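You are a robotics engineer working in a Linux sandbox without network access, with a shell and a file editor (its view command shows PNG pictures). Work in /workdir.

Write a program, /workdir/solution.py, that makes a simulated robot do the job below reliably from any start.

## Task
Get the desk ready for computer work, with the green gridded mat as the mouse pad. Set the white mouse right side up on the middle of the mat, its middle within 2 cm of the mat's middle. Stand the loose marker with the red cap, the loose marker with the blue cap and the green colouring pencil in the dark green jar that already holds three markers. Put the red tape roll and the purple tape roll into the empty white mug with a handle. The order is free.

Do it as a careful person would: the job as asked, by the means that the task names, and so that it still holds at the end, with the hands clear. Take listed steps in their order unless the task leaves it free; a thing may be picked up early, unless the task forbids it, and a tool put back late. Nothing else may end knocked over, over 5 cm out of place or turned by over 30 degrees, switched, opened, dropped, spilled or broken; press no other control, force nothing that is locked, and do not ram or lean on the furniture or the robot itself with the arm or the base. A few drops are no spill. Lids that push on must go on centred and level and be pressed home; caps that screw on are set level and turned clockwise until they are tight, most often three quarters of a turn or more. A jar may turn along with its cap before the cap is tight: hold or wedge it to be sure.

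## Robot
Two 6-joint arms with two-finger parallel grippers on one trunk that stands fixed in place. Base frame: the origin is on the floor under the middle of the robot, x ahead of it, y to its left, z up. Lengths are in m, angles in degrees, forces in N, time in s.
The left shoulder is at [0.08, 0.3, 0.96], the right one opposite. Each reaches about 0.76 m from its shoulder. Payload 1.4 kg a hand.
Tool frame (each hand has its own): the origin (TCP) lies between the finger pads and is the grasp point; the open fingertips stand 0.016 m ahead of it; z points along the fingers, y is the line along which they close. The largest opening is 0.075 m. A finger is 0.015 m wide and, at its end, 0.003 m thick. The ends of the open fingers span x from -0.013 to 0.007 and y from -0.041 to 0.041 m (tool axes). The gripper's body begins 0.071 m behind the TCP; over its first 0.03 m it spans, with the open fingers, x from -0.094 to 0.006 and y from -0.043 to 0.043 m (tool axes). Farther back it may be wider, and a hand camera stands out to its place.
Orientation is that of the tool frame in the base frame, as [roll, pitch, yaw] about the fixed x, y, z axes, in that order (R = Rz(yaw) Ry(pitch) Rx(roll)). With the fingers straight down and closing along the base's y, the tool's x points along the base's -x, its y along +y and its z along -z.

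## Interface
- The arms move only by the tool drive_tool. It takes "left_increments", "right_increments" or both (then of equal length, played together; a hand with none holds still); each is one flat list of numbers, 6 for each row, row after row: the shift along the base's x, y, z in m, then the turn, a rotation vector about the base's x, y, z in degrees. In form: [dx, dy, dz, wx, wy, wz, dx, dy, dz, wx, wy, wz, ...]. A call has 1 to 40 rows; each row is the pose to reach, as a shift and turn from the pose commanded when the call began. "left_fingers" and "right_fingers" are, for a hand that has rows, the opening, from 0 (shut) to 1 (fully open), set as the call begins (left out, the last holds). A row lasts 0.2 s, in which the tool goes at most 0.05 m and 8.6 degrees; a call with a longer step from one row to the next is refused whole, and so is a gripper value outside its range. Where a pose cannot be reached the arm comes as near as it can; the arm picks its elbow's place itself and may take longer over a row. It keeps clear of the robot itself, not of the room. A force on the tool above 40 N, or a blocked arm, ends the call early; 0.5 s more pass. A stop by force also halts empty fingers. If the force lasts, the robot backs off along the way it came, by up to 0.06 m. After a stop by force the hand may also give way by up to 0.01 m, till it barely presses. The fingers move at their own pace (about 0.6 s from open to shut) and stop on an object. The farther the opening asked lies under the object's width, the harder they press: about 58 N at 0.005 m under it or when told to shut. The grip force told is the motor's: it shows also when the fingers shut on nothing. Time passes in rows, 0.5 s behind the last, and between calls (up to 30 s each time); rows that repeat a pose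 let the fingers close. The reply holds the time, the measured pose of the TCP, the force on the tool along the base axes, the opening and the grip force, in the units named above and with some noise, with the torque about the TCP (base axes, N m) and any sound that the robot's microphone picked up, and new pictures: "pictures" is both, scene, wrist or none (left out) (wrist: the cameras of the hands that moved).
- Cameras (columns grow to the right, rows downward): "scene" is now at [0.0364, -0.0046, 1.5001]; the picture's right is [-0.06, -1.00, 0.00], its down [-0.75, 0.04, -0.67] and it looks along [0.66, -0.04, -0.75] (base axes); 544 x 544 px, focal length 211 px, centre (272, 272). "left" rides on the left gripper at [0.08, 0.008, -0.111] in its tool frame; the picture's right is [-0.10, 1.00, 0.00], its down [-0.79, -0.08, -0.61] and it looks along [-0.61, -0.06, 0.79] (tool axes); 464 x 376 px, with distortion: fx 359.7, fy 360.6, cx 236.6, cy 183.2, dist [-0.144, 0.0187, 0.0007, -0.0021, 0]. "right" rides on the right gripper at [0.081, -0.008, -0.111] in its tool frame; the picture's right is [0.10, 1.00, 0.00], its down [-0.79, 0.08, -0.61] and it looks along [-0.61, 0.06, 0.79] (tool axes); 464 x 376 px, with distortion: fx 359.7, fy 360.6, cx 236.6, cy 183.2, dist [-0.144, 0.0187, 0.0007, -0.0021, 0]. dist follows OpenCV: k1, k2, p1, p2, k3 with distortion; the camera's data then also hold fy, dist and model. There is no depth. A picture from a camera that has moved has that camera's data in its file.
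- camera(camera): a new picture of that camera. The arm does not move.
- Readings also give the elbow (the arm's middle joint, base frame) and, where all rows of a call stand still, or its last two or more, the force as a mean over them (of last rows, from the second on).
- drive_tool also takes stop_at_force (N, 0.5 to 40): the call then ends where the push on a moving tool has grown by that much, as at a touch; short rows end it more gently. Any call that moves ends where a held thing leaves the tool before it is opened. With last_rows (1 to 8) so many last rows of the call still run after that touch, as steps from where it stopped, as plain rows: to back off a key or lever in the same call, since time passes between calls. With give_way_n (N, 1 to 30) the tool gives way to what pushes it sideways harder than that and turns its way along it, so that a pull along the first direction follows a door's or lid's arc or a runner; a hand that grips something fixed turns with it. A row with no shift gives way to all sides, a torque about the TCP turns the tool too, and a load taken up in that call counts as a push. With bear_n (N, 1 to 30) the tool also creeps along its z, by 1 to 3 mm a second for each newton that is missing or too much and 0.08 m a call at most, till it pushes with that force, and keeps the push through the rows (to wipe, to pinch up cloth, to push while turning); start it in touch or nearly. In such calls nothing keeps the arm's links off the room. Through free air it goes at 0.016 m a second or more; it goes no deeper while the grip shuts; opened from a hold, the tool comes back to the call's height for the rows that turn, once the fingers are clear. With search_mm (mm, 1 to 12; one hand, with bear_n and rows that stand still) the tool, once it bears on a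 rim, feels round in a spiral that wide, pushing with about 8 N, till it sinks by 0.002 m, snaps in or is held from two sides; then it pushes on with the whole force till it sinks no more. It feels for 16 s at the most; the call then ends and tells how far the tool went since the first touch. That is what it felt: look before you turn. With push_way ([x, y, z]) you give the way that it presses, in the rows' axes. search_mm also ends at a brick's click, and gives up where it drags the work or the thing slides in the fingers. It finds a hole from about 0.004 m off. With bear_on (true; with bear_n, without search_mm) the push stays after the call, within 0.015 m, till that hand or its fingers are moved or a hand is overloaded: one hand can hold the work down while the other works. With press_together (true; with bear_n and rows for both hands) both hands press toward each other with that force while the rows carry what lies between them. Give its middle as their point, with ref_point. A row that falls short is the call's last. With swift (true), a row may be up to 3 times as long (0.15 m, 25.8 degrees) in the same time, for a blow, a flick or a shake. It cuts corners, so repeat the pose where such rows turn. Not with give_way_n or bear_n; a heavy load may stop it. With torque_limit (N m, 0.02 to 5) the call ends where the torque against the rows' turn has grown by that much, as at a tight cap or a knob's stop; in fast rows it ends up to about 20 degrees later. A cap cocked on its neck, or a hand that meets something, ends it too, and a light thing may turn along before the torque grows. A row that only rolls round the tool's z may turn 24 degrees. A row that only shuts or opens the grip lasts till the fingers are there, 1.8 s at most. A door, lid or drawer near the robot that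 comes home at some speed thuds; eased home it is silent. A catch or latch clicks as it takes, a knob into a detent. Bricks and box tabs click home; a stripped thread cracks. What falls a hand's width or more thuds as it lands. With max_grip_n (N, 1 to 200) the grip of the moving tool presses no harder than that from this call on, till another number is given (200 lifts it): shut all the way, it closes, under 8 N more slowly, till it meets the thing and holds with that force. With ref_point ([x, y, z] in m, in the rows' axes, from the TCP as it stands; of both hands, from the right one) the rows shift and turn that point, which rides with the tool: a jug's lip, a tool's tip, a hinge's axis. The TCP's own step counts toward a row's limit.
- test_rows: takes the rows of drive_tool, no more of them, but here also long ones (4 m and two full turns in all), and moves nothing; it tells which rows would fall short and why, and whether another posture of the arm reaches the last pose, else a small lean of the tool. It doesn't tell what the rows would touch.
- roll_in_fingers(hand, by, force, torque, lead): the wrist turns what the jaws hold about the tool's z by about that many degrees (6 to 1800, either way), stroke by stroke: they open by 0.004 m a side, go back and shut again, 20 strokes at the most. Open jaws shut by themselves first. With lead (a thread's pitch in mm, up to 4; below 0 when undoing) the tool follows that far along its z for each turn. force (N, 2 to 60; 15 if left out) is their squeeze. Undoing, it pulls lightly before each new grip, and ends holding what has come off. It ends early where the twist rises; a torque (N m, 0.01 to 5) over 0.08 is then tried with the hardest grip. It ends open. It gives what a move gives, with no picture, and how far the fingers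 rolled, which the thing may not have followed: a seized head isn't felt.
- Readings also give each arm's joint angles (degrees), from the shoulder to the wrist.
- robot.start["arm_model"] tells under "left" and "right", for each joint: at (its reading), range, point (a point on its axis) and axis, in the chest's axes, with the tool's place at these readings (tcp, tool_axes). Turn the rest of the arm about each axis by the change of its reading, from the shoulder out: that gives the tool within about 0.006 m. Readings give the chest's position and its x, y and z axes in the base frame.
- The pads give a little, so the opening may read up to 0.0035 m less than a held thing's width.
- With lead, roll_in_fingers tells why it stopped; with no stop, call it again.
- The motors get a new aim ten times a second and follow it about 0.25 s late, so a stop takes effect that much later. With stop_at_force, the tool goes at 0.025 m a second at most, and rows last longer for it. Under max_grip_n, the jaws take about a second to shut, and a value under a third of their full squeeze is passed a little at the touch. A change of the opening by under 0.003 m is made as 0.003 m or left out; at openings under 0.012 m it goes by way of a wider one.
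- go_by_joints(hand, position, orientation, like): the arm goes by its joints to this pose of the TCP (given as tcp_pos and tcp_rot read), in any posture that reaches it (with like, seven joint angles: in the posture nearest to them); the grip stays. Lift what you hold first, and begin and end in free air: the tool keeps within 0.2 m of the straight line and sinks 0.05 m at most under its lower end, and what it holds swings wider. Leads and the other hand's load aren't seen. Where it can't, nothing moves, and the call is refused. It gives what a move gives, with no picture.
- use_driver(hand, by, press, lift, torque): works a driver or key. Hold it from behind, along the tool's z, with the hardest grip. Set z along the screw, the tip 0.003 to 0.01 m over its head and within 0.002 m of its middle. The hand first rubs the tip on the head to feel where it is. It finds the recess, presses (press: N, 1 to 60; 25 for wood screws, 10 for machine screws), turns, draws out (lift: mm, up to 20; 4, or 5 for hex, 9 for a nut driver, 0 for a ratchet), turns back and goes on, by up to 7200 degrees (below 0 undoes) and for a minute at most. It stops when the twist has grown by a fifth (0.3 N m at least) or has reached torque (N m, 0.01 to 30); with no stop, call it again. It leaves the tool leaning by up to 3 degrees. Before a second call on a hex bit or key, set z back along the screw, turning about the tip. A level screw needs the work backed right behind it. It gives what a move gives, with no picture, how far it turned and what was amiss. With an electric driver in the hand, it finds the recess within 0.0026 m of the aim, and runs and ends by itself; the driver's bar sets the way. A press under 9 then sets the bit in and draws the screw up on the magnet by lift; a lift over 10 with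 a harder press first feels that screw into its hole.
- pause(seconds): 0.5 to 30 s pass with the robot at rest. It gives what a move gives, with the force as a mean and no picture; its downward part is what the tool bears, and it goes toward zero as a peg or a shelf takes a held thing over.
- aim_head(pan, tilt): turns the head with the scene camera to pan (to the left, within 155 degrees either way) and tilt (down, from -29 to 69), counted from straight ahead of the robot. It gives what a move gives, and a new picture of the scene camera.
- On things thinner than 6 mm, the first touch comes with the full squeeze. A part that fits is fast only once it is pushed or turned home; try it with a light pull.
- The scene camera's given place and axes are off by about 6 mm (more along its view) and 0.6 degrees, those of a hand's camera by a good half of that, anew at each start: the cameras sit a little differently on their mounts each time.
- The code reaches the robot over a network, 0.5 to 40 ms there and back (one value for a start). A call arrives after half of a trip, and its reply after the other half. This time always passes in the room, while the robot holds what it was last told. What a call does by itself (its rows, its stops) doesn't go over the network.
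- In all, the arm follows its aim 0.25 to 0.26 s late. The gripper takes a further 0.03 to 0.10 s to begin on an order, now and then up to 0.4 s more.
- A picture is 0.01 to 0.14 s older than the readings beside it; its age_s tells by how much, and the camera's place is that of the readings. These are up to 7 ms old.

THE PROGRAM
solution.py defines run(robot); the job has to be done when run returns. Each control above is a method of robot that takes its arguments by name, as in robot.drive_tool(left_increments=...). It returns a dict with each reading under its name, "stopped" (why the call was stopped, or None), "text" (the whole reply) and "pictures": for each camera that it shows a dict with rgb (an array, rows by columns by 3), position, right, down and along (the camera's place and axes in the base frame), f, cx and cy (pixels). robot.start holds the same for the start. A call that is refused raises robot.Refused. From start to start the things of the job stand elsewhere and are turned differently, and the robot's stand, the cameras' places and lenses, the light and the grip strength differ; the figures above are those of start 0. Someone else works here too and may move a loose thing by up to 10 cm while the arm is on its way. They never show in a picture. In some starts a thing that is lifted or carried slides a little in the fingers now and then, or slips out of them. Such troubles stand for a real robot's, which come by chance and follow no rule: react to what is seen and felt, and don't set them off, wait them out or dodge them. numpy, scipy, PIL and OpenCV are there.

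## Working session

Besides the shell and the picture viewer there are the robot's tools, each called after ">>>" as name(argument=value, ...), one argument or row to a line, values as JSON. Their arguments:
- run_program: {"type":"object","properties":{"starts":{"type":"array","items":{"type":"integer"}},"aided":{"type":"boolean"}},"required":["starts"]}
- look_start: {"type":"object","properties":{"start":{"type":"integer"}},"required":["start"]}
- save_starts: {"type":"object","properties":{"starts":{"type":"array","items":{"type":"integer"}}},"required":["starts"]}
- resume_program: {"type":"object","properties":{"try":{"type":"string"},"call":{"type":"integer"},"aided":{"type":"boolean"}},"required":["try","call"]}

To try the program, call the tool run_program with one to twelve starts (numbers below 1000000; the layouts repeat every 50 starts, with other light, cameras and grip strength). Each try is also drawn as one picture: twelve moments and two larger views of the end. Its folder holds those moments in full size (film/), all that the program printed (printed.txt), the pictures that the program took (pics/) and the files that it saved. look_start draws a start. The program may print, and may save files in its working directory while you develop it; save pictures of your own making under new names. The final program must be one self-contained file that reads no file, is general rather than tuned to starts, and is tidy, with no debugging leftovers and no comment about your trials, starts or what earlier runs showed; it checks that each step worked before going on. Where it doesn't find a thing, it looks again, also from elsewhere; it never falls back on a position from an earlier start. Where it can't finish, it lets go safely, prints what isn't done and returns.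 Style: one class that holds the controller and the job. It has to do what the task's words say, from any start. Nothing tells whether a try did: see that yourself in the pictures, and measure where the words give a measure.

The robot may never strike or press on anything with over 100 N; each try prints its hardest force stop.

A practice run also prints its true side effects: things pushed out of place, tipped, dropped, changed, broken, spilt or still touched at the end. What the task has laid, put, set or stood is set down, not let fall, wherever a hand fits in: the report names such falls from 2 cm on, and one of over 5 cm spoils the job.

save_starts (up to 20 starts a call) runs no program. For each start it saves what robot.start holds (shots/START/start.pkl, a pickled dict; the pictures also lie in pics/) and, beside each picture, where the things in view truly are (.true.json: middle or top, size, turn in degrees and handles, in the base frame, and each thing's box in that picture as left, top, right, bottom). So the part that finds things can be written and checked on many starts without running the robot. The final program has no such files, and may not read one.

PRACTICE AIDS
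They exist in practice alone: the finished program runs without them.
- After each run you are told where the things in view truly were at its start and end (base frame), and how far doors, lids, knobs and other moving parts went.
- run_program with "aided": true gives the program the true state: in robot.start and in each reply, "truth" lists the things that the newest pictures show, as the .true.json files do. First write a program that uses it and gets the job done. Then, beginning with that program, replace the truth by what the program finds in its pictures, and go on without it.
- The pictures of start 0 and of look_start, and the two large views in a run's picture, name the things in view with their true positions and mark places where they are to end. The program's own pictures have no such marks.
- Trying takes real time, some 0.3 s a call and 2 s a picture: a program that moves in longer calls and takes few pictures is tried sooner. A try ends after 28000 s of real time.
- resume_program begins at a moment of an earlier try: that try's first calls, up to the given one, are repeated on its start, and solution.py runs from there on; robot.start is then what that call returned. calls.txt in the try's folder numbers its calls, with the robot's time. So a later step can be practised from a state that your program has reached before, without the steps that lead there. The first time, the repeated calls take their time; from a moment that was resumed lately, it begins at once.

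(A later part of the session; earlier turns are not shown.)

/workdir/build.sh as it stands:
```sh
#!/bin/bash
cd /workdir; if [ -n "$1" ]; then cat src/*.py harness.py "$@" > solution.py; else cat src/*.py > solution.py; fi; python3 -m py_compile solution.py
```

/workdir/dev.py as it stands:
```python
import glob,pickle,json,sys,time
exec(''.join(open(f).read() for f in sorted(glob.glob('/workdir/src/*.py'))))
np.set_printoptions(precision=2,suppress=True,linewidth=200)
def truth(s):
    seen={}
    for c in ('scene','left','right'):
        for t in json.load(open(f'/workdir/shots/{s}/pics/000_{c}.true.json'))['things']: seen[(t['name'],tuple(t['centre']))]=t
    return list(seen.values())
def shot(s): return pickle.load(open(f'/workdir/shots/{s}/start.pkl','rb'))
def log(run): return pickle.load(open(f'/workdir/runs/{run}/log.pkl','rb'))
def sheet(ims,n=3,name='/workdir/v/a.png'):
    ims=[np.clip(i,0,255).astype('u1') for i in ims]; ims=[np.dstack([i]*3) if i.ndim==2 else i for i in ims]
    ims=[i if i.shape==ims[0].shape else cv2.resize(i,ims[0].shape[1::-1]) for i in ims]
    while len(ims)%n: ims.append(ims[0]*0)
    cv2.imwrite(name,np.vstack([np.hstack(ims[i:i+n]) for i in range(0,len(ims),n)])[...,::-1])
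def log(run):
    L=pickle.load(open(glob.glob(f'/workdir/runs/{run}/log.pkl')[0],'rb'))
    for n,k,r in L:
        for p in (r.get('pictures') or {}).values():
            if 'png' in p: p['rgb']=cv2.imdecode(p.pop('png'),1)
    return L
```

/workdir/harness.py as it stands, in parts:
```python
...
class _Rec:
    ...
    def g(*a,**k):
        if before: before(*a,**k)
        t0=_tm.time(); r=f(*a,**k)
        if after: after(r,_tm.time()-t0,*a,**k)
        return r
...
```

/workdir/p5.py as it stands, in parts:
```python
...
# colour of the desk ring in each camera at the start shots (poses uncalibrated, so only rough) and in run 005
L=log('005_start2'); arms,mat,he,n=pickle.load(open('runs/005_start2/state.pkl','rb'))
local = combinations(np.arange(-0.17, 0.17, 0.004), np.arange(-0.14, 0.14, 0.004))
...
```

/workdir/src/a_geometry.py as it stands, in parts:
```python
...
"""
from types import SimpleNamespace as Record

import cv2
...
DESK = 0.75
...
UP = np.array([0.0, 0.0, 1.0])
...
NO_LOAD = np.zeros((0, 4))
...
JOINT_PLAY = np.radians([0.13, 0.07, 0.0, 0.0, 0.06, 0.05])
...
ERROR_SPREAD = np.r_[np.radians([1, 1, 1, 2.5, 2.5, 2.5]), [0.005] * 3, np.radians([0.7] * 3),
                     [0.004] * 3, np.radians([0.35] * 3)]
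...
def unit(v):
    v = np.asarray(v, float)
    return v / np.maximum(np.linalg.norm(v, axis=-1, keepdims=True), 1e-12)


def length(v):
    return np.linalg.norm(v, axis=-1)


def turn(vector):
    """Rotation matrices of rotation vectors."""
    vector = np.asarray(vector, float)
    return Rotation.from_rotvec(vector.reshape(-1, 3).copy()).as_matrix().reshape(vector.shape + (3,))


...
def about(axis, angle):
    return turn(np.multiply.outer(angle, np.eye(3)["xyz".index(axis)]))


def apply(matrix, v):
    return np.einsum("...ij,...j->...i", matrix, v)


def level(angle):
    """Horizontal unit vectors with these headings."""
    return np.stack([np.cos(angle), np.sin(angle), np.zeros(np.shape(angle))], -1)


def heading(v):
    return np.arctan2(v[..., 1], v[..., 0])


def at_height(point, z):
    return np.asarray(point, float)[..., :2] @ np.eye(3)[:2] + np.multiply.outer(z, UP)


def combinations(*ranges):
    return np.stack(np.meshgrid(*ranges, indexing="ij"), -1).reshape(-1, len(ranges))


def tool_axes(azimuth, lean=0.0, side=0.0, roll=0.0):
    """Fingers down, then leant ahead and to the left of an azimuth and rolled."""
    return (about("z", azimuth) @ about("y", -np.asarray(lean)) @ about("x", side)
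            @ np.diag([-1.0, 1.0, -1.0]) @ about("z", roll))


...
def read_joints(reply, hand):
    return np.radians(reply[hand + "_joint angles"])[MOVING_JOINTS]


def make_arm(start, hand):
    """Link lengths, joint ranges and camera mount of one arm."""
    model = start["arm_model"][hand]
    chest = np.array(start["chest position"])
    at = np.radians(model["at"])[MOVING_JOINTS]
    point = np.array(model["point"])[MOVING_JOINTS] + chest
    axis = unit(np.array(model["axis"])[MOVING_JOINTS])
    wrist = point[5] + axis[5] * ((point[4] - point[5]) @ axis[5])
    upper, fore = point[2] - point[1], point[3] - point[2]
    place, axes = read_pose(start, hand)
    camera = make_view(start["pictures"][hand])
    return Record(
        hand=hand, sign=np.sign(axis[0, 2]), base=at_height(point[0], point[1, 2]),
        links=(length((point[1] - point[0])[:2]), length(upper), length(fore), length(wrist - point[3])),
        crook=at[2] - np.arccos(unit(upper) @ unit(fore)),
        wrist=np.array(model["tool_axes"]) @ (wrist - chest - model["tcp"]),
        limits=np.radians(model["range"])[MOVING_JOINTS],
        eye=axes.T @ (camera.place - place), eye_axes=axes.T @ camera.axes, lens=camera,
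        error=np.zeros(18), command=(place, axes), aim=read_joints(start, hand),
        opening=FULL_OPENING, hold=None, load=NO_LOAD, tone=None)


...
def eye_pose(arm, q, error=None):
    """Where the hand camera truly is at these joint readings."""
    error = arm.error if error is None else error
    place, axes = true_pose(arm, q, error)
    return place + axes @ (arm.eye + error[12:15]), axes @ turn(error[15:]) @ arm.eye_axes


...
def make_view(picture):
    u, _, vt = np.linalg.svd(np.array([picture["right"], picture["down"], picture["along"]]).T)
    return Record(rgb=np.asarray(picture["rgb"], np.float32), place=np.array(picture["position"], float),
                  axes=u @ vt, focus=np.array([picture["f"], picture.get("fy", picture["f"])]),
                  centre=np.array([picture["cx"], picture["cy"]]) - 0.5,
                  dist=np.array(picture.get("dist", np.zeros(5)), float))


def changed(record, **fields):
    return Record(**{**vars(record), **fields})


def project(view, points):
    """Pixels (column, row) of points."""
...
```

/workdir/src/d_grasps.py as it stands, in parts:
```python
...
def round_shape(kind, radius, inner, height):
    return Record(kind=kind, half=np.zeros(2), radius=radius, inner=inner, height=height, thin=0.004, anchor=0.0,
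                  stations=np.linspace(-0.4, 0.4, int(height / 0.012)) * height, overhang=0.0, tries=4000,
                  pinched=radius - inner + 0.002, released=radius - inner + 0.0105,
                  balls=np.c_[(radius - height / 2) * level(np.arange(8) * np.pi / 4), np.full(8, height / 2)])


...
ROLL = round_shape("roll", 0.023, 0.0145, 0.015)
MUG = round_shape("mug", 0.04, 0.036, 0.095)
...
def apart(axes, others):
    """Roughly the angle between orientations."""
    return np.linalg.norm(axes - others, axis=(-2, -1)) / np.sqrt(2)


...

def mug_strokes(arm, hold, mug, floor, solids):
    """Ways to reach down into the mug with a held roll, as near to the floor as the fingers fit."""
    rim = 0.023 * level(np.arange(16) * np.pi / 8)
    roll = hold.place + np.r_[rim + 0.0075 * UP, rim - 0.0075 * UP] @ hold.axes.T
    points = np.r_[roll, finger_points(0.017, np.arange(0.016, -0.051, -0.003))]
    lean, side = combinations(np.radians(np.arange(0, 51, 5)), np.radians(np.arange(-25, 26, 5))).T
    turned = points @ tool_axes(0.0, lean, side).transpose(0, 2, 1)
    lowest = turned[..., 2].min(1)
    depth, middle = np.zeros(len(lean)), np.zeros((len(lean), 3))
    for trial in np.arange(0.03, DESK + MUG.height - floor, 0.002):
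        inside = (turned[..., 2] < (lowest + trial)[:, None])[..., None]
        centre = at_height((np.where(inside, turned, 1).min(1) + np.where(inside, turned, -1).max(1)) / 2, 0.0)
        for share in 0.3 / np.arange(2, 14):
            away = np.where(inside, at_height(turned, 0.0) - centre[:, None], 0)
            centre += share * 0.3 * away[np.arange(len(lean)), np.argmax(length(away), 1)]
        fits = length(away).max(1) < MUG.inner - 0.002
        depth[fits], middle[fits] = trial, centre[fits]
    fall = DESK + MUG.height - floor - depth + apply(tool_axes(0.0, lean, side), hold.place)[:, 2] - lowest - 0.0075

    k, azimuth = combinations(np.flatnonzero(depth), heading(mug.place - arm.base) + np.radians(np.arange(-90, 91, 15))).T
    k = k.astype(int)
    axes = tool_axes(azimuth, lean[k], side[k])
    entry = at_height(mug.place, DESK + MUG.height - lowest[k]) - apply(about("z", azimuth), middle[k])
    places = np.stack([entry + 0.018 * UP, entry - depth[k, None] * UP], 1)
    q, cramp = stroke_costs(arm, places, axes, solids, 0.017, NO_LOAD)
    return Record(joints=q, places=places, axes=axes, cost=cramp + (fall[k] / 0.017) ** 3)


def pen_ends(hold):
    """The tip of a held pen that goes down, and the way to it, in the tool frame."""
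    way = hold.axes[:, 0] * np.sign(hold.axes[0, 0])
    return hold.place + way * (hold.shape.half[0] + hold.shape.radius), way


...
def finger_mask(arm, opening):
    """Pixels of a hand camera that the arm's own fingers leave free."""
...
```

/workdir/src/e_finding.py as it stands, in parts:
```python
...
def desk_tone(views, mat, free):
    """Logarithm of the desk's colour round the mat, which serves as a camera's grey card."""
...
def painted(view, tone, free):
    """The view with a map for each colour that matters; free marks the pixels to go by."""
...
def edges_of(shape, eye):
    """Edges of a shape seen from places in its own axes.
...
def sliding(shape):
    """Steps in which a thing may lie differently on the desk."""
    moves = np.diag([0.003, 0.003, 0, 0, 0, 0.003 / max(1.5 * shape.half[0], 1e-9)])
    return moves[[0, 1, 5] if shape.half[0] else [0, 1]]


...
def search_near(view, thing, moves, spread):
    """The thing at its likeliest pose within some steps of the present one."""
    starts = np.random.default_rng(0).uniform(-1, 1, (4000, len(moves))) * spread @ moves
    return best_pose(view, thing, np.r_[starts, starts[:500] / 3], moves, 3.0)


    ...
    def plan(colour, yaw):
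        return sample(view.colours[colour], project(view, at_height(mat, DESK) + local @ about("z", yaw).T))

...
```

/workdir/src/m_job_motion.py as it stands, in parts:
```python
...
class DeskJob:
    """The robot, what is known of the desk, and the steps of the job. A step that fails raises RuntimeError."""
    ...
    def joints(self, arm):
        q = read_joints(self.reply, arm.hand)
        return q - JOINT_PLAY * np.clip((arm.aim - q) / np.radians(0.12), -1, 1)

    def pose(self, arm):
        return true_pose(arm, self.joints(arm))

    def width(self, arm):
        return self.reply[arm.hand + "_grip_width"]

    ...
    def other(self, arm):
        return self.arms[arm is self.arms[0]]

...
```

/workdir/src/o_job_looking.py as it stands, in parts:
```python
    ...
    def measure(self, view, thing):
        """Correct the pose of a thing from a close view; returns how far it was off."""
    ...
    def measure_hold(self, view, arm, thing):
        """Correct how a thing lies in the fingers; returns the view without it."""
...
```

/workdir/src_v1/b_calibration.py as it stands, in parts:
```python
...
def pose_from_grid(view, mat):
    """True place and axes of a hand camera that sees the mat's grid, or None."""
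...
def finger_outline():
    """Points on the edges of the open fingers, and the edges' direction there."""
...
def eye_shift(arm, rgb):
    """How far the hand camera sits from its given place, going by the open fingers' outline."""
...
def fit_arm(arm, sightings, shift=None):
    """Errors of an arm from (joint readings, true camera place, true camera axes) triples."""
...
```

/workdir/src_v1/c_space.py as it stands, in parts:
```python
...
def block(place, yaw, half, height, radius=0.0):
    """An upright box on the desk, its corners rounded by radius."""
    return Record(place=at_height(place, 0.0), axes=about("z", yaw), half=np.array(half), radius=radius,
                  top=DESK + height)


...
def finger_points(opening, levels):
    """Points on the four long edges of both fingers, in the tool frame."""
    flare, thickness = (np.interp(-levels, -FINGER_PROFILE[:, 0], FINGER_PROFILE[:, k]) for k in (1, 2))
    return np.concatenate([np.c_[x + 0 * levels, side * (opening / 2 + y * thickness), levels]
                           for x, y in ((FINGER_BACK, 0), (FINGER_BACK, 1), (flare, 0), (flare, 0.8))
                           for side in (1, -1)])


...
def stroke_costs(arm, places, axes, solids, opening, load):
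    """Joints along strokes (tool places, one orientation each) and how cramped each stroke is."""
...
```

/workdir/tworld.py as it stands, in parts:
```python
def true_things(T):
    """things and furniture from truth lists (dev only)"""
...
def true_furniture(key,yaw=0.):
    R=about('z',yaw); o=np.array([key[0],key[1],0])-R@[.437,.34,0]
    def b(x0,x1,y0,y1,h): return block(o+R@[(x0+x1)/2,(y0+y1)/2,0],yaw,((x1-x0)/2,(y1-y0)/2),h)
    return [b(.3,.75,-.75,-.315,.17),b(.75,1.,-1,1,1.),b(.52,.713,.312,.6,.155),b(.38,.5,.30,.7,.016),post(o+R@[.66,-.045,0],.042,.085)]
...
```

```bash
cd /workdir && cat > t2.py <<'E'
from dev import *
exec(open('tworld.py').read())
def fake(s):
    st=shot(s); j=DeskJob(Record(start=st)); T=truth(s); th=true_things(T)
    key=[t for t in T if t['name']=='keyboard enter key']
    if not key or len(th)<8: return None
    yaw=np.radians(45) if s==9 else 0
    j.furniture=true_furniture(key[0]['centre'],yaw); mt=[t for t in T if t['name']=='craft mat'][0]
    j.mat=np.r_[mt['centre'][:2],np.radians(mt['yaw'])]; j.desk=block(j.mat,yaw,(.2,.3),0); j.bearing=heading(j.mat)
    th['mug'].place=th['mug'].place-th['mug'].axes[:,0]*.0185
    R=about('z',yaw); rs=sorted(('r0','r1'),key=lambda n:(th[n].place@R)[1]); ms=sorted(('m0','m1'),key=lambda n:(th[n].place@R)[0])
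    for t,n in zip([j.mug,j.jar]+j.loose,['mug','jar']+rs+ms+['pencil','mouse']): t.place,t.axes=th[n].place,th[n].axes
    return j
if __name__=='__main__':
  for s in map(int,sys.argv[1].split(',')):
    j=fake(s)
    if j is None: print(s,'missing'); continue
    o=[]
    for t in j.loose:
        t0=time.time()
        try: g=j.plan(t); o.append(f'{g.arm.hand[0]}{">"+g.relay.hand[0] if g.relay else ""} {g.cost:.1f} ({time.time()-t0:.0f}s)')
        except RuntimeError as e: o.append('XXX')
        t.place=None; t.done=True
    print(s,' | '.join(o),flush=True)
E
timeout 560 python3 t2.py 0,2,4,5,9,12,13,18,21,22,23,25,26,32
```

```text
0 r 6.8 (9s) | l>r 4.9 (11s) | r 0.0 (0s) | r 0.6 (0s) | r 0.0 (0s) | l 0.0 (0s)
2 r 6.7 (9s) | l>r 4.0 (11s) | r 0.0 (0s) | r 0.4 (0s) | r 0.2 (0s) | l 0.0 (0s)
4 r 6.7 (17s) | r 6.4 (9s) | l 0.1 (0s) | r 0.2 (0s) | r 0.2 (0s) | l 0.0 (0s)
5 r 6.8 (9s) | l>r 4.1 (11s) | l>l 3.8 (1s) | l>l 5.9 (1s) | r>l 15.5 (1s) | l 0.0 (0s)
9 l 6.7 (10s) | l 2.0 (5s) | l 1.2 (0s) | r>l 7.8 (1s) | l>l 17.6 (0s) | l 7.8 (0s)
12 r 6.8 (9s) | l>r 4.1 (11s) | l>l 4.6 (1s) | r>l 33.2 (0s) | r 1.3 (0s) | l 0.0 (0s)
13 r 6.7 (9s) | l>r 4.1 (11s) | r 0.0 (0s) | r 0.0 (0s) | r>r 8.0 (0s) | l 0.1 (0s)
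18 r 9.0 (48s) | l>r 28.2 (15s) | r 0.0 (0s) | r 0.0 (0s) | r 0.9 (0s) | l 1.0 (0s)
21 r 6.7 (9s) | l>r 5.1 (11s) | r 0.0 (0s) | r 0.0 (0s) | r>r 11.4 (1s) | l 0.1 (0s)
22 r 6.7 (10s) | l>r 6.2 (10s) | r 0.0 (0s) | r 0.0 (0s) | r>r 5.1 (1s) | l 0.0 (0s)
23 r 9.1 (51s) | l>r 9.5 (15s) | r 0.1 (0s) | r 0.0 (0s) | r>r 8.2 (0s) | l 0.6 (0s)
25 r 6.7 (18s) | l>r 4.5 (19s) | r 0.0 (0s) | r 0.1 (0s) | r 0.2 (0s) | l 0.1 (0s)
26 r 7.9 (49s) | l>r 9.2 (15s) | r 0.0 (0s) | r 0.0 (0s) | r 1.5 (0s) | l 0.2 (0s)
32 r 6.7 (9s) | r 5.3 (5s) | r 0.0 (0s) | r 0.0 (0s) | r 0.2 (0s) | l 0.0 (0s)
```

```bash
cd /workdir && python3 - <<'E'
f='src/d_grasps.py'; s=open(f).read()
a=s.index('def mug_strokes('); b=s.index('def pen_ends(')
s=s[:a]+'''@cache
def mug_entries(place, axis):
    """The ways in which a hand fits into the mug with a roll that has this place and axis in the tool frame.

    Gives the hand's orientations, the TCP's place from the middle of the rim as the
    lowest point enters, how much deeper it can go, and the roll's depth then.
    """
    across = unit(np.cross(axis, [0.0, 1.0, 0.0]))
    rim = ROLL.radius * level(np.arange(16) * np.pi / 8)[:, :2] @ [across, np.cross(axis, across)]
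    faces = [place + rim + way * ROLL.height / 2 * np.array(axis) for way in (1, -1)]
    points = np.concatenate(faces + [finger_points(0.017, np.arange(0.016, -0.051, -0.003))])
    axes = tool_axes(0.0, *combinations(np.radians(np.arange(0, 51, 5)), np.radians(np.arange(-25, 26, 5))).T)
    turned = points @ axes.transpose(0, 2, 1)
    flat, lowest = turned[..., :2], turned[..., 2].min(1)
    depth, middle, fitting = np.zeros(len(axes)), np.zeros((len(axes), 2)), np.arange(len(axes))
    for trial in np.arange(0.03, 0.075, 0.002):
        inside = (turned[fitting, :, 2] < (lowest[fitting] + trial)[:, None])[..., None]
        centre = (np.where(inside, flat[fitting], 1).min(1) + np.where(inside, flat[fitting], -1).max(1)) / 2
        for share in 0.09 / np.arange(2, 14):
            away = np.where(inside, flat[fitting] - centre[:, None], 0)
            centre += share * away[np.arange(len(away)), np.argmax(length(away), 1)]
        fits = length(away).max(1) < MUG.inner - 0.002
        fitting = fitting[fits]
        depth[fitting], middle[fitting] = trial, centre[fits]
    sunk = depth + lowest - (axes @ place)[:, 2]
    return [column[depth > 0] for column in (axes, -at_height(middle, lowest), depth, sunk)]


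def mug_strokes(arm, hold, mug, floor, solids):
    """Ways to reach down into the mug with a held roll, the nearer to the floor the better."""
    axes, entry, depth, sunk = mug_entries(tuple(hold.place.round(4)), tuple(hold.axes[:, 2].round(2)))
    k, swing = combinations(np.arange(len(depth)), np.arange(-90, 91, 15)).T
    turned = about("z", heading(mug.place - arm.base) + np.radians(swing))
    entry = at_height(mug.place, DESK + MUG.height) + apply(turned, entry[k])
    places = np.stack([entry + 0.018 * UP, entry - depth[k, None] * UP], 1)
    q, cramp = stroke_costs(arm, places, turned @ axes[k], solids, 0.017, NO_LOAD)
    fall = DESK + MUG.height - sunk[k] - ROLL.height / 2 - floor
    return Record(joints=q, places=places, axes=turned @ axes[k], cost=cramp + (fall / 0.017) ** 3)


'''+s[b:]
open(f,'w').write(s)
f='src/a_geometry.py'; s=open(f).read()
s=s.replace("from types import SimpleNamespace as Record\n","from functools import cache\nfrom types import SimpleNamespace as Record\n")
open(f,'w').write(s)
E
python3 --version; timeout 560 python3 t2.py 2,4,18,23 && ./build.sh empty.py
```

```text
Python 3.13.15
2 r 6.8 (2s) | l>r 4.0 (2s) | r 0.0 (0s) | r 0.4 (0s) | r 0.2 (0s) | l 0.0 (0s)
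4 r 6.8 (3s) | r 6.5 (1s) | l 0.1 (0s) | r 0.2 (0s) | r 0.2 (0s) | l 0.0 (0s)
18 r 8.8 (3s) | l>r 28.2 (1s) | r 0.0 (0s) | r 0.0 (0s) | r 0.9 (0s) | l 1.0 (0s)
23 r 8.9 (3s) | l>r 9.5 (1s) | r 0.1 (0s) | r 0.0 (0s) | r>r 8.2 (0s) | l 0.6 (0s)
```

>>> run_program(
  starts=[2],
  aided=true,
)

```text
start 2: the program ran to its end; ended at 450 s after 253 calls; force stops 0; side effects: none; picture: runs/007_start2/film.png
truly, at the start (base frame, m): wireless mouse middle [0.416, 0.21, 0.766], turned -85.0 degrees; craft mat middle [0.48, 0.04, 0.751], turned 90.0 degrees; paint marker middle [0.367, -0.175, 0.756], turned 83.0 degrees; marker jar middle [0.693, 0.079, 0.8], turned 87.0 degrees; paint marker middle [0.442, -0.186, 0.756], turned 84.0 degrees; colouring pencil middle [0.48, -0.179, 0.753], turned 90.0 degrees; washi tape roll middle [0.42, -0.05, 0.759], turned 90.0 degrees; blank mug middle [0.56, -0.131, 0.797], turned 90.0 degrees; washi tape roll middle [0.588, 0.22, 0.757], turned -12.0 degrees; printer copy key middle [0.345, -0.355, 0.868], slid to -0.0 (shut 0.0, open 0.002); printer test page key middle [0.385, -0.355, 0.868], slid to -0.0 (shut 0.0, open 0.002); printer ink door middle [0.32, -0.36, 0.795], turned to 0.0 degrees (shut 0.0, open 70.0); keyboard enter key middle [0.437, 0.34, 0.763], slid to -0.0 (shut 0.0, open 0.002); keyboard delete key middle [0.484, 0.335, 0.763], slid to -0.0 (shut 0.0, open 0.002); keyboard p key middle [0.46, 0.386, 0.763], slid to -0.0 (shut 0.0, open 0.002); keyboard l key middle [0.437, 0.405, 0.763], slid to -0.0 (shut 0.0, open 0.002)
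truly, at the end (base frame, m): wireless mouse middle [0.482, 0.04, 0.768], turned -89.0 degrees; craft mat middle [0.48, 0.04, 0.751], turned 90.0 degrees; marker jar middle [0.693, 0.079, 0.8], turned 87.0 degrees; paint marker middle [0.704, 0.078, 0.823], turned 45.0 degrees; colouring pencil middle [0.68, 0.065, 0.833], turned -80.0 degrees; blank mug middle [0.56, -0.132, 0.797], turned 92.0 degrees; printer copy key middle [0.345, -0.355, 0.868], slid to -0.0 (shut 0.0, open 0.002); printer test page key middle [0.385, -0.355, 0.868], slid to -0.0 (shut 0.0, open 0.002); printer lid middle [0.431, -0.558, 0.875], turned to -0.0 degrees (shut 0.0, open 85.0); printer ink door middle [0.32, -0.36, 0.795], turned to 0.0 degrees (shut 0.0, open 70.0); printer middle [0.472, -0.525, 0.835], turned -90.0 degrees; keyboard space key middle [0.39, 0.505, 0.763], slid to -0.0 (shut 0.0, open 0.002); keyboard b key middle [0.413, 0.503, 0.763], slid to -0.0 (shut 0.0, open 0.002); keyboard n key middle [0.413, 0.476, 0.763], slid to -0.0 (shut 0.0, open 0.002); keyboard v key middle [0.413, 0.529, 0.763], slid to -0.0 (shut 0.0, open 0.002); keyboard m key middle [0.413, 0.45, 0.763], slid to -0.0 (shut 0.0, open 0.002)
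truly, parts that move: printer copy key slides from 0 (shut) to 2 (open) mm: -0 at the start, -0 to -0 on the way, -0 at the end; printer test page key slides from 0 (shut) to 2 (open) mm: -0 at the start, -0 to -0 on the way, -0 at the end; printer ink door turns from 0 (shut) to 70 (open) degrees: 0 at the start, 0 to 0 on the way, 0 at the end; keyboard enter key slides from 0 (shut) to 2 (open) mm: -0 at the start, -0 to -0 on the way, -0 at the end; keyboard delete key slides from 0 (shut) to 2 (open) mm: -0 at the start, -0 to -0 on the way, -0 at the end; keyboard p key slides from 0 (shut) to 2 (open) mm: -0 at the start, -0 to -0 on the way, -0 at the end; keyboard l key slides from 0 (shut) to 2 (open) mm: -0 at the start, -0 to -0 on the way, -0 at the end; printer lid turns from 0 (shut) to 85 (open) degrees: -0 at the start, -0 to -0 on the way, -0 at the end
The desk is ready.
```

```bash
cd /workdir; cut -c1-170 runs/007_start2/dbg.txt
```

```text
[11] mat [477  40] 89.9 [-0.002  0.004 -0.    -0.009  0.003  0.009]
[11] survey t= 17.0
[12] desk [(array([527,   9]), array([186, 283])), (array([973,  37]), array([ 240, 1000])), (array([ 495, -547]), array([215, 228])), (array([437, 492]), array([ 62, 200
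[12]    desk white mug 0.71 [ 561 -149] 0 err [1 1 0]
[12]    desk rk green jar 0.97 [694  79] 0 err [1 0 0]
[12]    desk candle 0.57 [663 -50] 0 
[12]    desk ed tape roll 1.22 [419 -50] 0 err [-1  0 -2]
[12]    desk le tape roll 1.08 [586 220] 0 err [-2  0  0]
[12]    desk  the red cap 1.23 [ 365 -174] 83 err [-2  1  0]
[12]    desk the blue cap 1.12 [ 439 -187] 85 err [-3 -1  0]
[12]    desk green pencil 1.20 [ 478 -172] 90 err [-2  7  0]
[12]    desk white mouse 1.13 [414 210] 6 err [-2  0  0]
[30] fit left 8 [-0.3 -0.3  0.7 -1.1 -1.8  0.4] resid [np.float64(1.8), np.float64(3.4), np.float64(1.2), np.float64(2.4), np.float64(2.5), np.float64(3.7), np.float64(2.
[30]    path 3 0.9s
[46]    path 3 0.8s
[48] fit right 8 [ 0.1 -0.3 -0.3 -1.4  1.2 -0.1] resid [np.float64(2.6), np.float64(1.1), np.float64(1.5), np.float64(2.5), np.float64(1.2), np.float64(0.9), np.float64(1
[50]    near rk green jar 0.65 seen 1.00 shift [-3 -2  0] 0.0deg err [-2 -2  0]
[53]    near white mug 0.57 seen 1.00 shift [-3 -2  0] 0.0deg err [-2 -1  0]
[53] survey t= 110.3
[55]    desk ed tape roll 1.21 [419 -50] 0 err [-1  0 -2]
[55]    desk le tape roll 1.08 [586 220] 0 err [-2  0  0]
[55]    desk  the red cap 1.22 [ 365 -174] 83 err [-2  1  0]
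[55]    desk the blue cap 1.12 [ 439 -187] 85 err [-3 -1  0]
[55]    desk green pencil 1.20 [ 477 -172] 90 err [-3  7  0]
[55]    desk white mouse 1.13 [414 210] 6 err [-2  0  0]
[55]  plan red tape roll right cost 6.8 relay None 2s z [ 0.34  0.06 -0.94]
[55]    path 3 0.7s
[57]    near ed tape roll 0.98 seen 1.00 shift [0 0 0] 0.0deg err [-1  0 -2]
[64]   grip 0.000 -> 0.011 [411 -36 771] [-0.5, -0.4, 2.7]
[66]    path 3 1.0s
[69]    near ed tape roll 0.53 seen 0.56 shift [-1  1  6] 1.6deg err [-3 -1  4]
[69]    near white mug 0.43 seen 0.55 shift [-1 -2  0] 0.0deg err [-2 -3  0]
[73]   lined up cost 11.2 [ 565 -147  812] [ 0.24 -0.2  -0.95] hold [  0 -17   9] err [0 0 2]
[81]   lower left [1 1 2] [-8.1, -2.0, 1.9]
[82]   grip 0.019 -> 0.0189 [ 564 -145  817] [-1.3, 0.0, 0.7]
[84]    within red tape roll 1.33
[84] survey t= 158.6
[86]    desk le tape roll 1.08 [586 220] 0 err [-2  0  0]
[86]    desk  the red cap 1.22 [ 365 -174] 83 err [-2  1  0]
[86]    desk the blue cap 1.12 [ 439 -187] 85 err [-3 -1  0]
[86]    desk green pencil 1.20 [ 478 -172] 90 err [-2  7  0]
[86]    desk white mouse 1.13 [414 210] 5 err [-2  0  0]
[86]  plan purple tape roll left cost 4.0 relay right 2s z [ 0.34  0.06 -0.94]
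[86]    path 3 0.8s
[88]    near le tape roll 0.89 seen 1.00 shift [1 1 0] 0.0deg err [-1  1  0]
[94]   grip 0.000 -> 0.0108 [581 236 771] [-4.1, 1.7, 2.3]
[103]   lower left [1 0 1] [1.2, -0.2, 2.9]
[104]   grip 0.028 -> 0.0277 [412  15 771] [0.6, 0.0, 1.9]
[106] survey t= 195.6
[108]    desk le tape roll 1.35 [423   0] 0 err [ 0  0 -2]
[108]    desk  the red cap 1.24 [ 365 -174] 83 err [-2  1  0]
[108]    desk the blue cap 1.13 [ 439 -187] 85 err [-3 -1  0]
[108]    desk green pencil 1.21 [ 478 -172] 90 err [-2  7  0]
[108]    desk white mouse 1.16 [414 210] 5 err [-2  0  0]
[108]  plan purple tape roll right cost 1.0 relay None 1s z [ 0.34  0.06 -0.94]
[110]    near le tape roll 1.02 seen 1.00 shift [-2 -1  0] 0.0deg err [-1 -1 -2]
[117]   grip 0.000 -> 0.011 [415  15 772] [0.8, 0.8, 2.6]
[119]    path 3 1.1s
[121]    near le tape roll 0.62 seen 0.56 shift [-1  0  5] 0.7deg err [-3  0  3]
[121]    near white mug 0.45 seen 0.55 shift [0 0 0] 0.0deg err [-2 -2  0]
[122]   lined up cost 2.0 [ 565 -147  811] [ 0.24 -0.2  -0.95] hold [  0 -16   9] err [ 1 -1  0]
[130]   lower left [1 0 5] [-0.6, -0.4, 2.9]
[131]   grip 0.019 -> 0.0185 [ 565 -147  815] [-3.9, -1.0, 3.5]
[133]    within purple tape roll 3.37
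[133] survey t= 239.9
[135]    desk  the red cap 1.24 [ 365 -174] 83 err [-2  1  0]
[135]    desk the blue cap 1.14 [ 439 -187] 85 err [-3 -1  0]
[135]    desk green pencil 1.20 [ 478 -172] 90 err [-2  7  0]
[135]    desk white mouse 1.16 [414 210] 5 err [-2  0  0]
[135]  plan marker with the red cap right cost 0.0 relay None 0s z [-0.01 -0.09 -1.  ]
[135]    path 3 0.9s
[137]    near  the red cap 0.75 seen 0.58 shift [-3 -1  0] 1.0deg err [-5  1  0]
[144]   grip 0.000 -> 0.0123 [ 368 -121  768] [-0.2, 0.0, 4.1]
[147]    path 3 1.1s
[150]    near  the red cap 0.50 seen 0.78 shift [-2 -1 -1] 0.7deg err [-5  0  4]
[150]    near rk green jar 0.71 seen 0.83 shift [ 2 -5  0] 0.0deg err [ 0 -6  0]
[154]   lined up cost 0.0 [666  57 880] [ 0.86  0.51 -0.07] hold [54  0 15] err [ 0 -1 -2]
[164]   lower left [0 0 4] [-2.5, -1.1, 1.9]
[165]   grip 0.019 -> 0.0194 [666  57 883] [1.4, 1.5, 0.5]
[167]    within marker with the red cap 5.59
[167] survey t= 294.5
[168]    path 3 0.9s
[170]    desk the blue cap 1.13 [ 439 -187] 85 err [-3 -1  0]
[170]    desk green pencil 1.21 [ 477 -172] 90 err [-3  7  0]
[170]    desk white mouse 1.17 [414 210] 5 err [-2  0  0]
[170]  plan marker with the blue cap right cost 0.2 relay None 0s z [-0.01 -0.09 -1.  ]
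[170]    path 3 1.1s
[172]    near the blue cap 0.64 seen 0.56 shift [-1  1  0] 1.0deg err [-4  0  0]
[177]   grip 0.000 -> 0.0123 [ 444 -132  769] [-0.5, -0.3, 4.1]
[180]    path 3 1.1s
[183]    near the blue cap 0.43 seen 0.78 shift [-3 -2 -2] 0.2deg err [-5 -1  3]
[183]    near rk green jar 0.57 seen 0.83 shift [ 0 -2  0] 0.0deg err [ 0 -8  0]
[184]   lined up cost 0.0 [668  56 881] [ 0.86  0.5  -0.08] hold [55  0 14] err [-1  1  0]
[194]   lower left [1 0 2] [-5.9, -3.1, 1.4]
[195]   grip 0.019 -> 0.0194 [669  55 885] [-0.4, 0.4, -0.5]
[197]    within marker with the blue cap 5.02
[197] survey t= 350.9
[198]    path 3 0.8s
[200]    desk green pencil 1.21 [ 478 -172] 90 err [-2  7  0]
[200]    desk white mouse 1.19 [414 210] 5 err [-2  0  0]
[200]  plan green pencil right cost 0.0 relay None 0s z [-0.   -0.09 -1.  ]
[200]    path 3 0.7s
[202]    near green pencil 0.46 seen 0.40 shift [ 0 -4  0] 1.8deg err [-3  4  0]
[202]  plan green pencil right cost 0.0 relay None 0s z [ 0.   -0.09 -1.  ]
[204]    near green pencil 0.45 seen 0.42 shift [-3 -1  0] 2.3deg err [-6  3  0]
[204]  plan green pencil right cost 0.0 relay None 0s z [-0.   -0.09 -1.  ]
[206]    near green pencil 0.45 seen 0.40 shift [ 0 -1  0] 0.2deg err [-6  2  0]
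[210]   grip 0.000 -> 0.0059 [ 476 -113  768] [-0.6, 0.1, 2.0]
[213]    path 3 1.8s
[215]    near green pencil 0.78 seen 0.80 shift [-3 -2  4] 0.3deg err [-4 -2 12]
[215]    near rk green jar 0.53 seen 0.83 shift [0 2 0] 0.0deg err [ 0 -6  0]
[217]   lined up cost 0.0 [663  55 893] [ 0.86  0.51 -0.08] hold [58  0 17] err [0 0 1]
[227]   lower left [ 1  0 10] [-9.0, -4.6, 4.6]
[228]   grip 0.014 -> 0.0139 [664  57 902] [-4.8, -2.7, 3.3]
[230]    within green pencil 5.02
[230] survey t= 410.2
[231]    path 3 0.8s
[233]    desk white mouse 1.20 [415 210] 5 err [-1  0  0]
[233]  plan white mouse left cost 0.0 relay None 0s z [ 0.26  0.02 -0.97]
[235]    near white mouse 0.90 seen 1.00 shift [-2  1  0] 1.4deg err [-3  1  0]
[239]   grip 0.000 -> 0.057 [409 211 770] [-0.9, -0.5, 4.2]
[247]   lower left [0 1 2] [-2.1, 2.1, 0.8]
[248]   grip 0.075 -> 0.0748 [474  40 772] [1.1, -0.2, 1.7]
[251]    near white mouse 1.12 seen 1.00 shift [3 0 0] 0.8deg err [-1  0  0]
[251] survey t= 444.7
[253]    desk ed tape roll 0.10 [341 270] 0 err [-214  419   -6]
[253]    desk le tape roll 0.02 [ 340 -273] 0 err [-215 -124   -6]
[253]    desk  the red cap 0.34 [335 343] -98 err [-345  278  -77]
[253]    desk the blue cap 0.15 [ 235 -343] 40 err [-445 -408  -77]
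[253]    desk green pencil 0.20 [731 113] 12 err [ 27  35 -70]
[253]    desk white mouse 1.61 [480  40] 5 err [-2  0 -2]
[253] end t= 450.3
```

```bash
cd /workdir && cat > rp.py <<'E'
from dev import *
_C={}
def load(run):
    if run not in _C: _C.clear(); _C[run]=(log(run),)+pickle.load(open(f'/workdir/runs/{run}/extra.pkl','rb'))
    return _C[run]
def jobat(run,i):
    L,V,S=load(run); j=DeskJob(Record(start=L[0][2] if 'arm_model' in L[0][2] and len(L[0][2].get('pictures') or {})==3 else shot(0))); cur={}
    for n,k,o in L[:i+1]: cur={**cur,**o}
    j.reply=cur; pl,ax,b=V[i]; d=pickle.loads(b); ref=j.standing+j.loose; vars(j).update(d)
    for t,r in zip(j.standing+j.loose,ref): t.shape=r.shape; t.colours=r.colours
    for a in j.arms:
        a.lens.rgb=np.zeros((376,464,3),'f4')
        if a.hold: a.hold.shape=min([t.shape for t in ref],key=lambda s:abs(s.radius-a.hold.shape.radius))
    c,p=list(L[i][2]['pictures'].items())[0]; v=changed(make_view(p),place=pl,axes=ax)
    if c=='scene': f=np.ones(v.rgb.shape[:2]); v=painted(v,desk_tone([v],j.mat,f),f) if j.mat is not None else v; a=None
    else: a=j.arms[c=='right']; v=painted(v,a.tone,finger_mask(a,j.width(a))) if a.tone is not None else v
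    return j,v,a
def zoom(v,centre,z,things,size=460,img=None):
    c=project(v,centre); M=np.array([[z,0,size/2-z*c[0]],[0,z,size/2-z*c[1]]]); im=cv2.warpAffine(np.float32(v.rgb if img is None else img),M,(size,size),flags=cv2.INTER_CUBIC).clip(0,255).astype('u1')
    for t,col in zip(things,[(255,255,0),(0,255,255),(255,0,255),(255,128,0)]):
        pts=edges_of(t.shape,((v.place-t.place)@t.axes)[None])[0][0]@t.axes.T+t.place
        for p in project(v,pts)*z+M[:,2]: cv2.circle(im,tuple(np.round(p*4).clip(-9999,9999).astype(int).tolist()),5,col,-1,cv2.LINE_AA,2)
    return im
def heldof(j,a,t):
    p,R=j.pose(a); return changed(t,place=p+R@a.hold.place,axes=R@a.hold.axes)
E
cat > e3.py <<'E'
from rp import *
run='007_start2'; ims=[]
L,V,S=load(run)
for i in (30,48):
    pass
j,v,a=jobat(run,69); t=j.loose[0]; h0=heldof(j,a,t); v2=j.measure_hold(v,a,t); h1=heldof(j,a,t); j.measure(v2,j.mug)
ims.append(zoom(v,h0.place,2.6,[h1,h0])); ims.append(zoom(v,j.mug.place+.03*UP,1.6,[j.mug]))
j,v,w=jobat(run,150); a=j.other(w); t=j.loose[2]; h0=heldof(j,a,t); v2=j.measure_hold(v,a,t); h1=heldof(j,a,t); o=changed(j.jar); j.measure(v2,j.jar)
ims.append(zoom(v,j.jar.place+.02*UP,2.6,[j.jar,o]))
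j,v,w=jobat(run,215); a=j.other(w); t=j.loose[4]; h0=heldof(j,a,t); v2=j.measure_hold(v,a,t); h1=heldof(j,a,t)
ims.append(zoom(v,h0.place,2.2,[h1]))
j,v,a=jobat(run,206); t=j.loose[4]; j.measure(v,t); ims.append(zoom(v,t.place+t.axes[:,0]*.05,2.2,[t]))
j,v,a=jobat(run,137); t=j.loose[2]; j.measure(v,t); ims.append(zoom(v,t.place+t.axes[:,0]*.04,2.2,[t]))
sheet(ims,3)
E
python3 e3.py; grep fit runs/007_start2/dbg.txt | sed 's/np.float64//g'
```

```text
[30] fit left 8 [-0.3 -0.3  0.7 -1.1 -1.8  0.4] resid [(1.8), (3.4), (1.2), (2.4), (2.5), (3.7), (2.8), (1.2)]
[48] fit right 8 [ 0.1 -0.3 -0.3 -1.4  1.2 -0.1] resid [(2.6), (1.1), (1.5), (2.5), (1.2), (0.9), (1.7), (0.4)]
```

View /workdir/v/a.png

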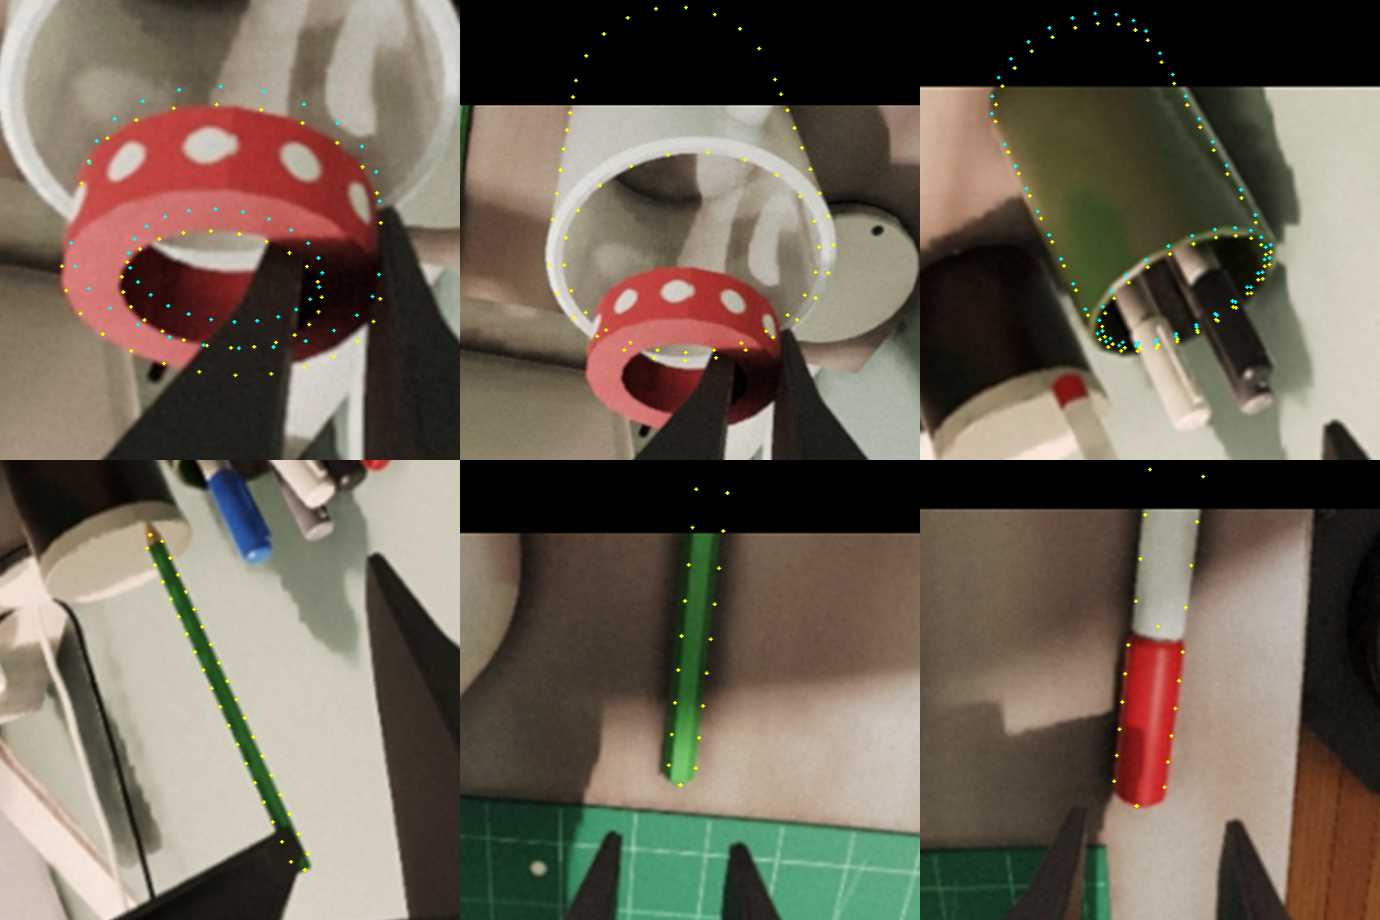

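```bash
cd /workdir && cat > e4.py <<'E'
from rp import *
run='007_start2'
L,V,S=load(run)
for r,inn,h in ((.0345,.0325,.1),(.036,.033,.1),(.036,.034,.1),(.036,.032,.1),(.037,.034,.1),(.036,.033,.102),(.036,.033,.098)):
    o=[]
    for i in (12,50,150,183,215):
        j,v,w=jobat(run,i); sh=round_shape('jar',r,inn,h); t=changed(j.jar,shape=sh,place=np.array([.691,.079,DESK+h/2]),axes=np.eye(3))
        f=search_near(v,t,sliding(sh),4); o.append(f'{f.score:.2f} {((f.place-t.place)[:2]*1000).round()}')
    print(r,inn,h,o)
for rng in (range(13,30),range(31,48)):
    out=[]
    jj,_,_=jobat(run,50)
    for i in rng:
        if i in V and 'scene' not in L[i][2]['pictures']:
            j,v,a=jobat(run,i); s=pose_from_grid(v,j.mat); b=jj.arms[a.hand=='right']; p,R=eye_pose(b,j.joints(a))
            out.append(((p+R[:,2]*.2-s[0]-s[1][:,2]*.2)*1000).round(1).tolist()+[np.degrees(apart(R,s[1])).round(2).item()])
    print(out)
E
python3 e4.py
```

```text
0.0345 0.0325 0.1 ['0.96 [ 3. -0.]', '0.65 [-0. -2.]', '0.71 [ 2. -6.]', '0.57 [ 2. -8.]', '0.53 [ 1. -5.]']
0.036 0.033 0.1 ['0.87 [4. 4.]', '0.57 [ 1. -1.]', '0.67 [ 1. -6.]', '0.56 [ 1. -8.]', '0.52 [ 2. -8.]']
0.036 0.034 0.1 ['0.87 [4. 4.]', '0.62 [ 1. -0.]', '0.69 [ 2. -7.]', '0.58 [ 1. -9.]', '0.53 [ 2. -7.]']
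0.036 0.032 0.1 ['0.86 [4. 4.]', '0.53 [-1. -3.]', '0.65 [ 0. -5.]', '0.53 [ 1. -8.]', '0.50 [-0. -5.]']
0.037 0.034 0.1 ['0.84 [4. 5.]', '0.46 [1. 1.]', '0.56 [-0. -2.]', '0.51 [  2. -12.]', '0.49 [ 5. -5.]']
0.036 0.033 0.102 ['0.85 [2. 4.]', '0.49 [ 1. -0.]', '0.61 [-1. -3.]', '0.54 [-0. -8.]', '0.49 [ 2. -0.]']
0.036 0.033 0.098 ['0.87 [5. 4.]', '0.61 [ 1. -2.]', '0.70 [ 3. -9.]', '0.59 [  3. -11.]', '0.54 [ 3. -8.]']
[[0.0, -1.4, 0.0, 0.5], [-1.8, 0.0, -0.5, 0.54], [0.6, 0.4, 0.2, 0.21], [0.5, 1.7, 1.1, 0.22], [-2.4, -1.3, -0.2, 0.25], [-3.1, -0.7, -0.2, 0.2], [-0.1, 3.1, -1.4, 0.3], [1.2, 0.4, 0.8, 0.12]]
[[-2.3, 1.0, -0.4, 0.2], [0.3, 0.0, 0.5, 0.26], [-0.5, -0.7, -0.7, 0.2], [0.7, -1.3, 1.0, 0.25], [-0.1, 0.3, -1.1, 0.15], [-0.6, 1.1, 0.9, 0.26], [1.5, -1.0, -0.2, 0.21], [0.2, 0.1, 0.1, 0.11]]
```

```bash
cd /workdir && cat > e5.py <<'E'
from rp import *
import dev
run=sys.argv[1]
L,V,S=load(run); D={'left':[],'right':[]}; P={'left':[],'right':[]}; A={}
for i in sorted(V):
    if 'scene' in L[i][2]['pictures']: continue
    j,v,a=jobat(run,i)
    if a.tone is not None: continue
    s=pose_from_grid(v,j.mat); A[a.hand]=a; P[a.hand].append(v.rgb)
    if s: D[a.hand].append((read_joints(j.reply,a.hand),a.aim,*s))
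sag0=dev.sag
for h in D:
    a=A[h]; sh=eye_shift(a,np.mean(P[h],0)); print(h,'shift',sh*1000)
    print(np.degrees([d[1]-d[0] for d in D[h]]).round(2))
    for play in (0,1,2):
      for sg in (0,1,2):
        for shift in (sh,None):
            if (play,sg)!=(1,1) and shift is None: continue
            dev.sag=lambda arm,q: sg*sag0(arm,q); a.error=np.zeros(18)
            Ss=[(q-play*JOINT_PLAY*np.clip((aim-q)/np.radians(.12),-1,1),p,R) for q,aim,p,R in D[h]]
            e=fit_arm(a,Ss,shift); r=[];an=[]
            for q,p,R in Ss:
                pp,RR=eye_pose(a,q,e); r.append(length(pp+RR[:,2]*.2-p-R[:,2]*.2)); an.append(apart(R,RR))
            print(play,sg,shift is not None,'rms %.2f mm %.2f deg'%(1000*np.sqrt(np.mean(np.square(r))),np.degrees(np.sqrt(np.mean(np.square(an))))),'prior %.1f'%((e/ERROR_SPREAD)**2).sum())
E
python3 e5.py 007_start2
```

```text
left shift [ 0.6   2.7  -2.15]
[[ 0.38  0.11  0.42 -0.18 -0.    0.23]
 [ 0.3   1.48 -1.79  1.11 -0.11  0.56]
 [ 0.24 -0.88  0.71 -0.59  0.57  0.19]
 [ 0.13  1.1  -1.14  0.53 -0.66  0.45]
 [-0.12  0.58 -0.28 -0.17 -0.39  0.54]
 [ 0.06  0.59 -0.34  0.1   0.24  0.26]
 [ 0.16 -0.83  0.11 -0.07  0.8   0.48]
 [-0.25 -0.31  0.7  -0.78 -0.27  0.13]]
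0 0 True rms 1.98 mm 0.36 deg prior 8.6
0 1 True rms 2.21 mm 0.33 deg prior 7.2
0 2 True rms 2.43 mm 0.33 deg prior 7.6
1 0 True rms 2.06 mm 0.38 deg prior 7.4
1 1 True rms 2.29 mm 0.32 deg prior 6.4
1 1 False rms 0.88 mm 0.29 deg prior 9.7
1 2 True rms 2.52 mm 0.30 deg prior 7.4
2 0 True rms 2.40 mm 0.40 deg prior 7.4
2 1 True rms 2.63 mm 0.35 deg prior 6.3
2 2 True rms 2.91 mm 0.29 deg prior 6.6
right shift [-1.25  1.1   3.95]
[[ 0.23  0.14  0.72 -0.7  -0.04  0.16]
 [ 0.17 -0.46  0.46 -0.82  0.59  0.23]
 [-0.27  0.17  0.54 -0.28 -0.59  0.41]
 [ 0.24  0.63 -0.55  0.55  0.22  0.66]
 [-0.09 -0.85  0.41 -0.62 -0.58  0.68]
 [ 0.2  -0.82  0.36  0.19  0.39  0.13]
 [ 0.31  0.91 -0.92  0.64  0.41  0.54]
 [-0.22 -1.01  0.67 -0.55 -0.35  0.28]]
0 0 True rms 1.94 mm 0.25 deg prior 8.3
0 1 True rms 2.04 mm 0.25 deg prior 8.1
0 2 True rms 2.18 mm 0.26 deg prior 9.5
1 0 True rms 1.38 mm 0.23 deg prior 9.9
1 1 True rms 1.51 mm 0.21 deg prior 8.7
1 1 False rms 0.77 mm 0.20 deg prior 7.4
1 2 True rms 1.72 mm 0.21 deg prior 9.0
2 0 True rms 1.50 mm 0.27 deg prior 12.2
2 1 True rms 1.64 mm 0.25 deg prior 10.1
2 2 True rms 1.89 mm 0.23 deg prior 9.4
```

```bash
cd /workdir && cat > e6.py <<'E'
from rp import *
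run='007_start2'
L,V,S=load(run); ims=[]
L5=log('005_start2')
for h,rng,r5 in (('left',range(13,30),range(14,31)),('right',range(31,48),range(31,48))):
    P=[np.float32(L[i][2]['pictures'][h]['rgb']) for i in rng if h in (L[i][2].get('pictures') or {})]
    P5=[np.float32(L5[i][2]['pictures'][h]['rgb']) for i in r5 if h in (L5[i][2].get('pictures') or {})]
    a=make_arm(L[0][2],h); m=np.mean(P,0); sh=eye_shift(a,m); print(h,sh*1000,eye_shift(a,np.mean(P5,0))*1000, a.eye*1000, make_arm(L5[0][2],h).eye*1000)
    j,v,b=jobat(run,50); b=j.arms[h=='right']; D=[]
    for i in rng:
        if i in V and h in L[i][2]['pictures']:
            jj,v,c=jobat(run,i); D.append((jj.joints(c),*pose_from_grid(v,j.mat)))
    a.error=np.zeros(18); e=fit_arm(a,D); print(' free',(turn(-e[15:])@(a.eye+e[12:15])-a.eye)*1000, e[12:15]*1000,np.degrees(e[15:]),np.degrees(e[:6]))
    e2=fit_arm(a,D,sh); print(' tied',e2[12:15]*1000,np.degrees(e2[15:]),np.degrees(e2[:6]))
    im=cv2.resize(m,None,fx=2,fy=2).clip(0,255).astype('u1'); view=changed(a.lens,place=a.eye,axes=a.eye_axes)
    for s,col in ((sh,(255,255,0)),(turn(-e[15:])@(a.eye+e[12:15])-a.eye,(255,0,0))):
        for p in project(view,finger_outline()[0]-s): cv2.circle(im,tuple(np.round((p*2+.5)*4).astype(int).tolist()),5,col,-1,cv2.LINE_AA,2)
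    ims.append(im[200:])
sheet(ims,2)
E
python3 e6.py
```

```text
left [ 0.6   2.7  -2.15] [ 0.6   2.7  -2.15] [  81.01    8.53 -110.9 ] [  81.01    8.53 -110.9 ]
 free [ 1.21  2.6  -7.87] [ 1.21  2.46 -7.88] [-0.03  0.01 -0.05] [-0.19 -0.03  0.87 -1.21 -1.82  0.63]
 tied [ 0.24  2.57 -3.24] [-0.04 -0.01 -0.13] [-0.28 -0.33  0.73 -1.09 -1.85  0.41]
right [-1.25  1.1   3.95] [-1.25  1.1   3.95] [  80.15   -8.03 -110.53] [  80.15   -8.03 -110.53]
 free [-0.47  1.24 -0.31] [-0.58  0.69 -0.36] [-0.28  0.06 -0.01] [ 0.14 -0.17 -0.5  -1.14  1.15 -0.13]
 tied [-1.52  0.59  2.83] [-0.28  0.06 -0.09] [ 0.14 -0.29 -0.32 -1.37  1.16 -0.06]
```

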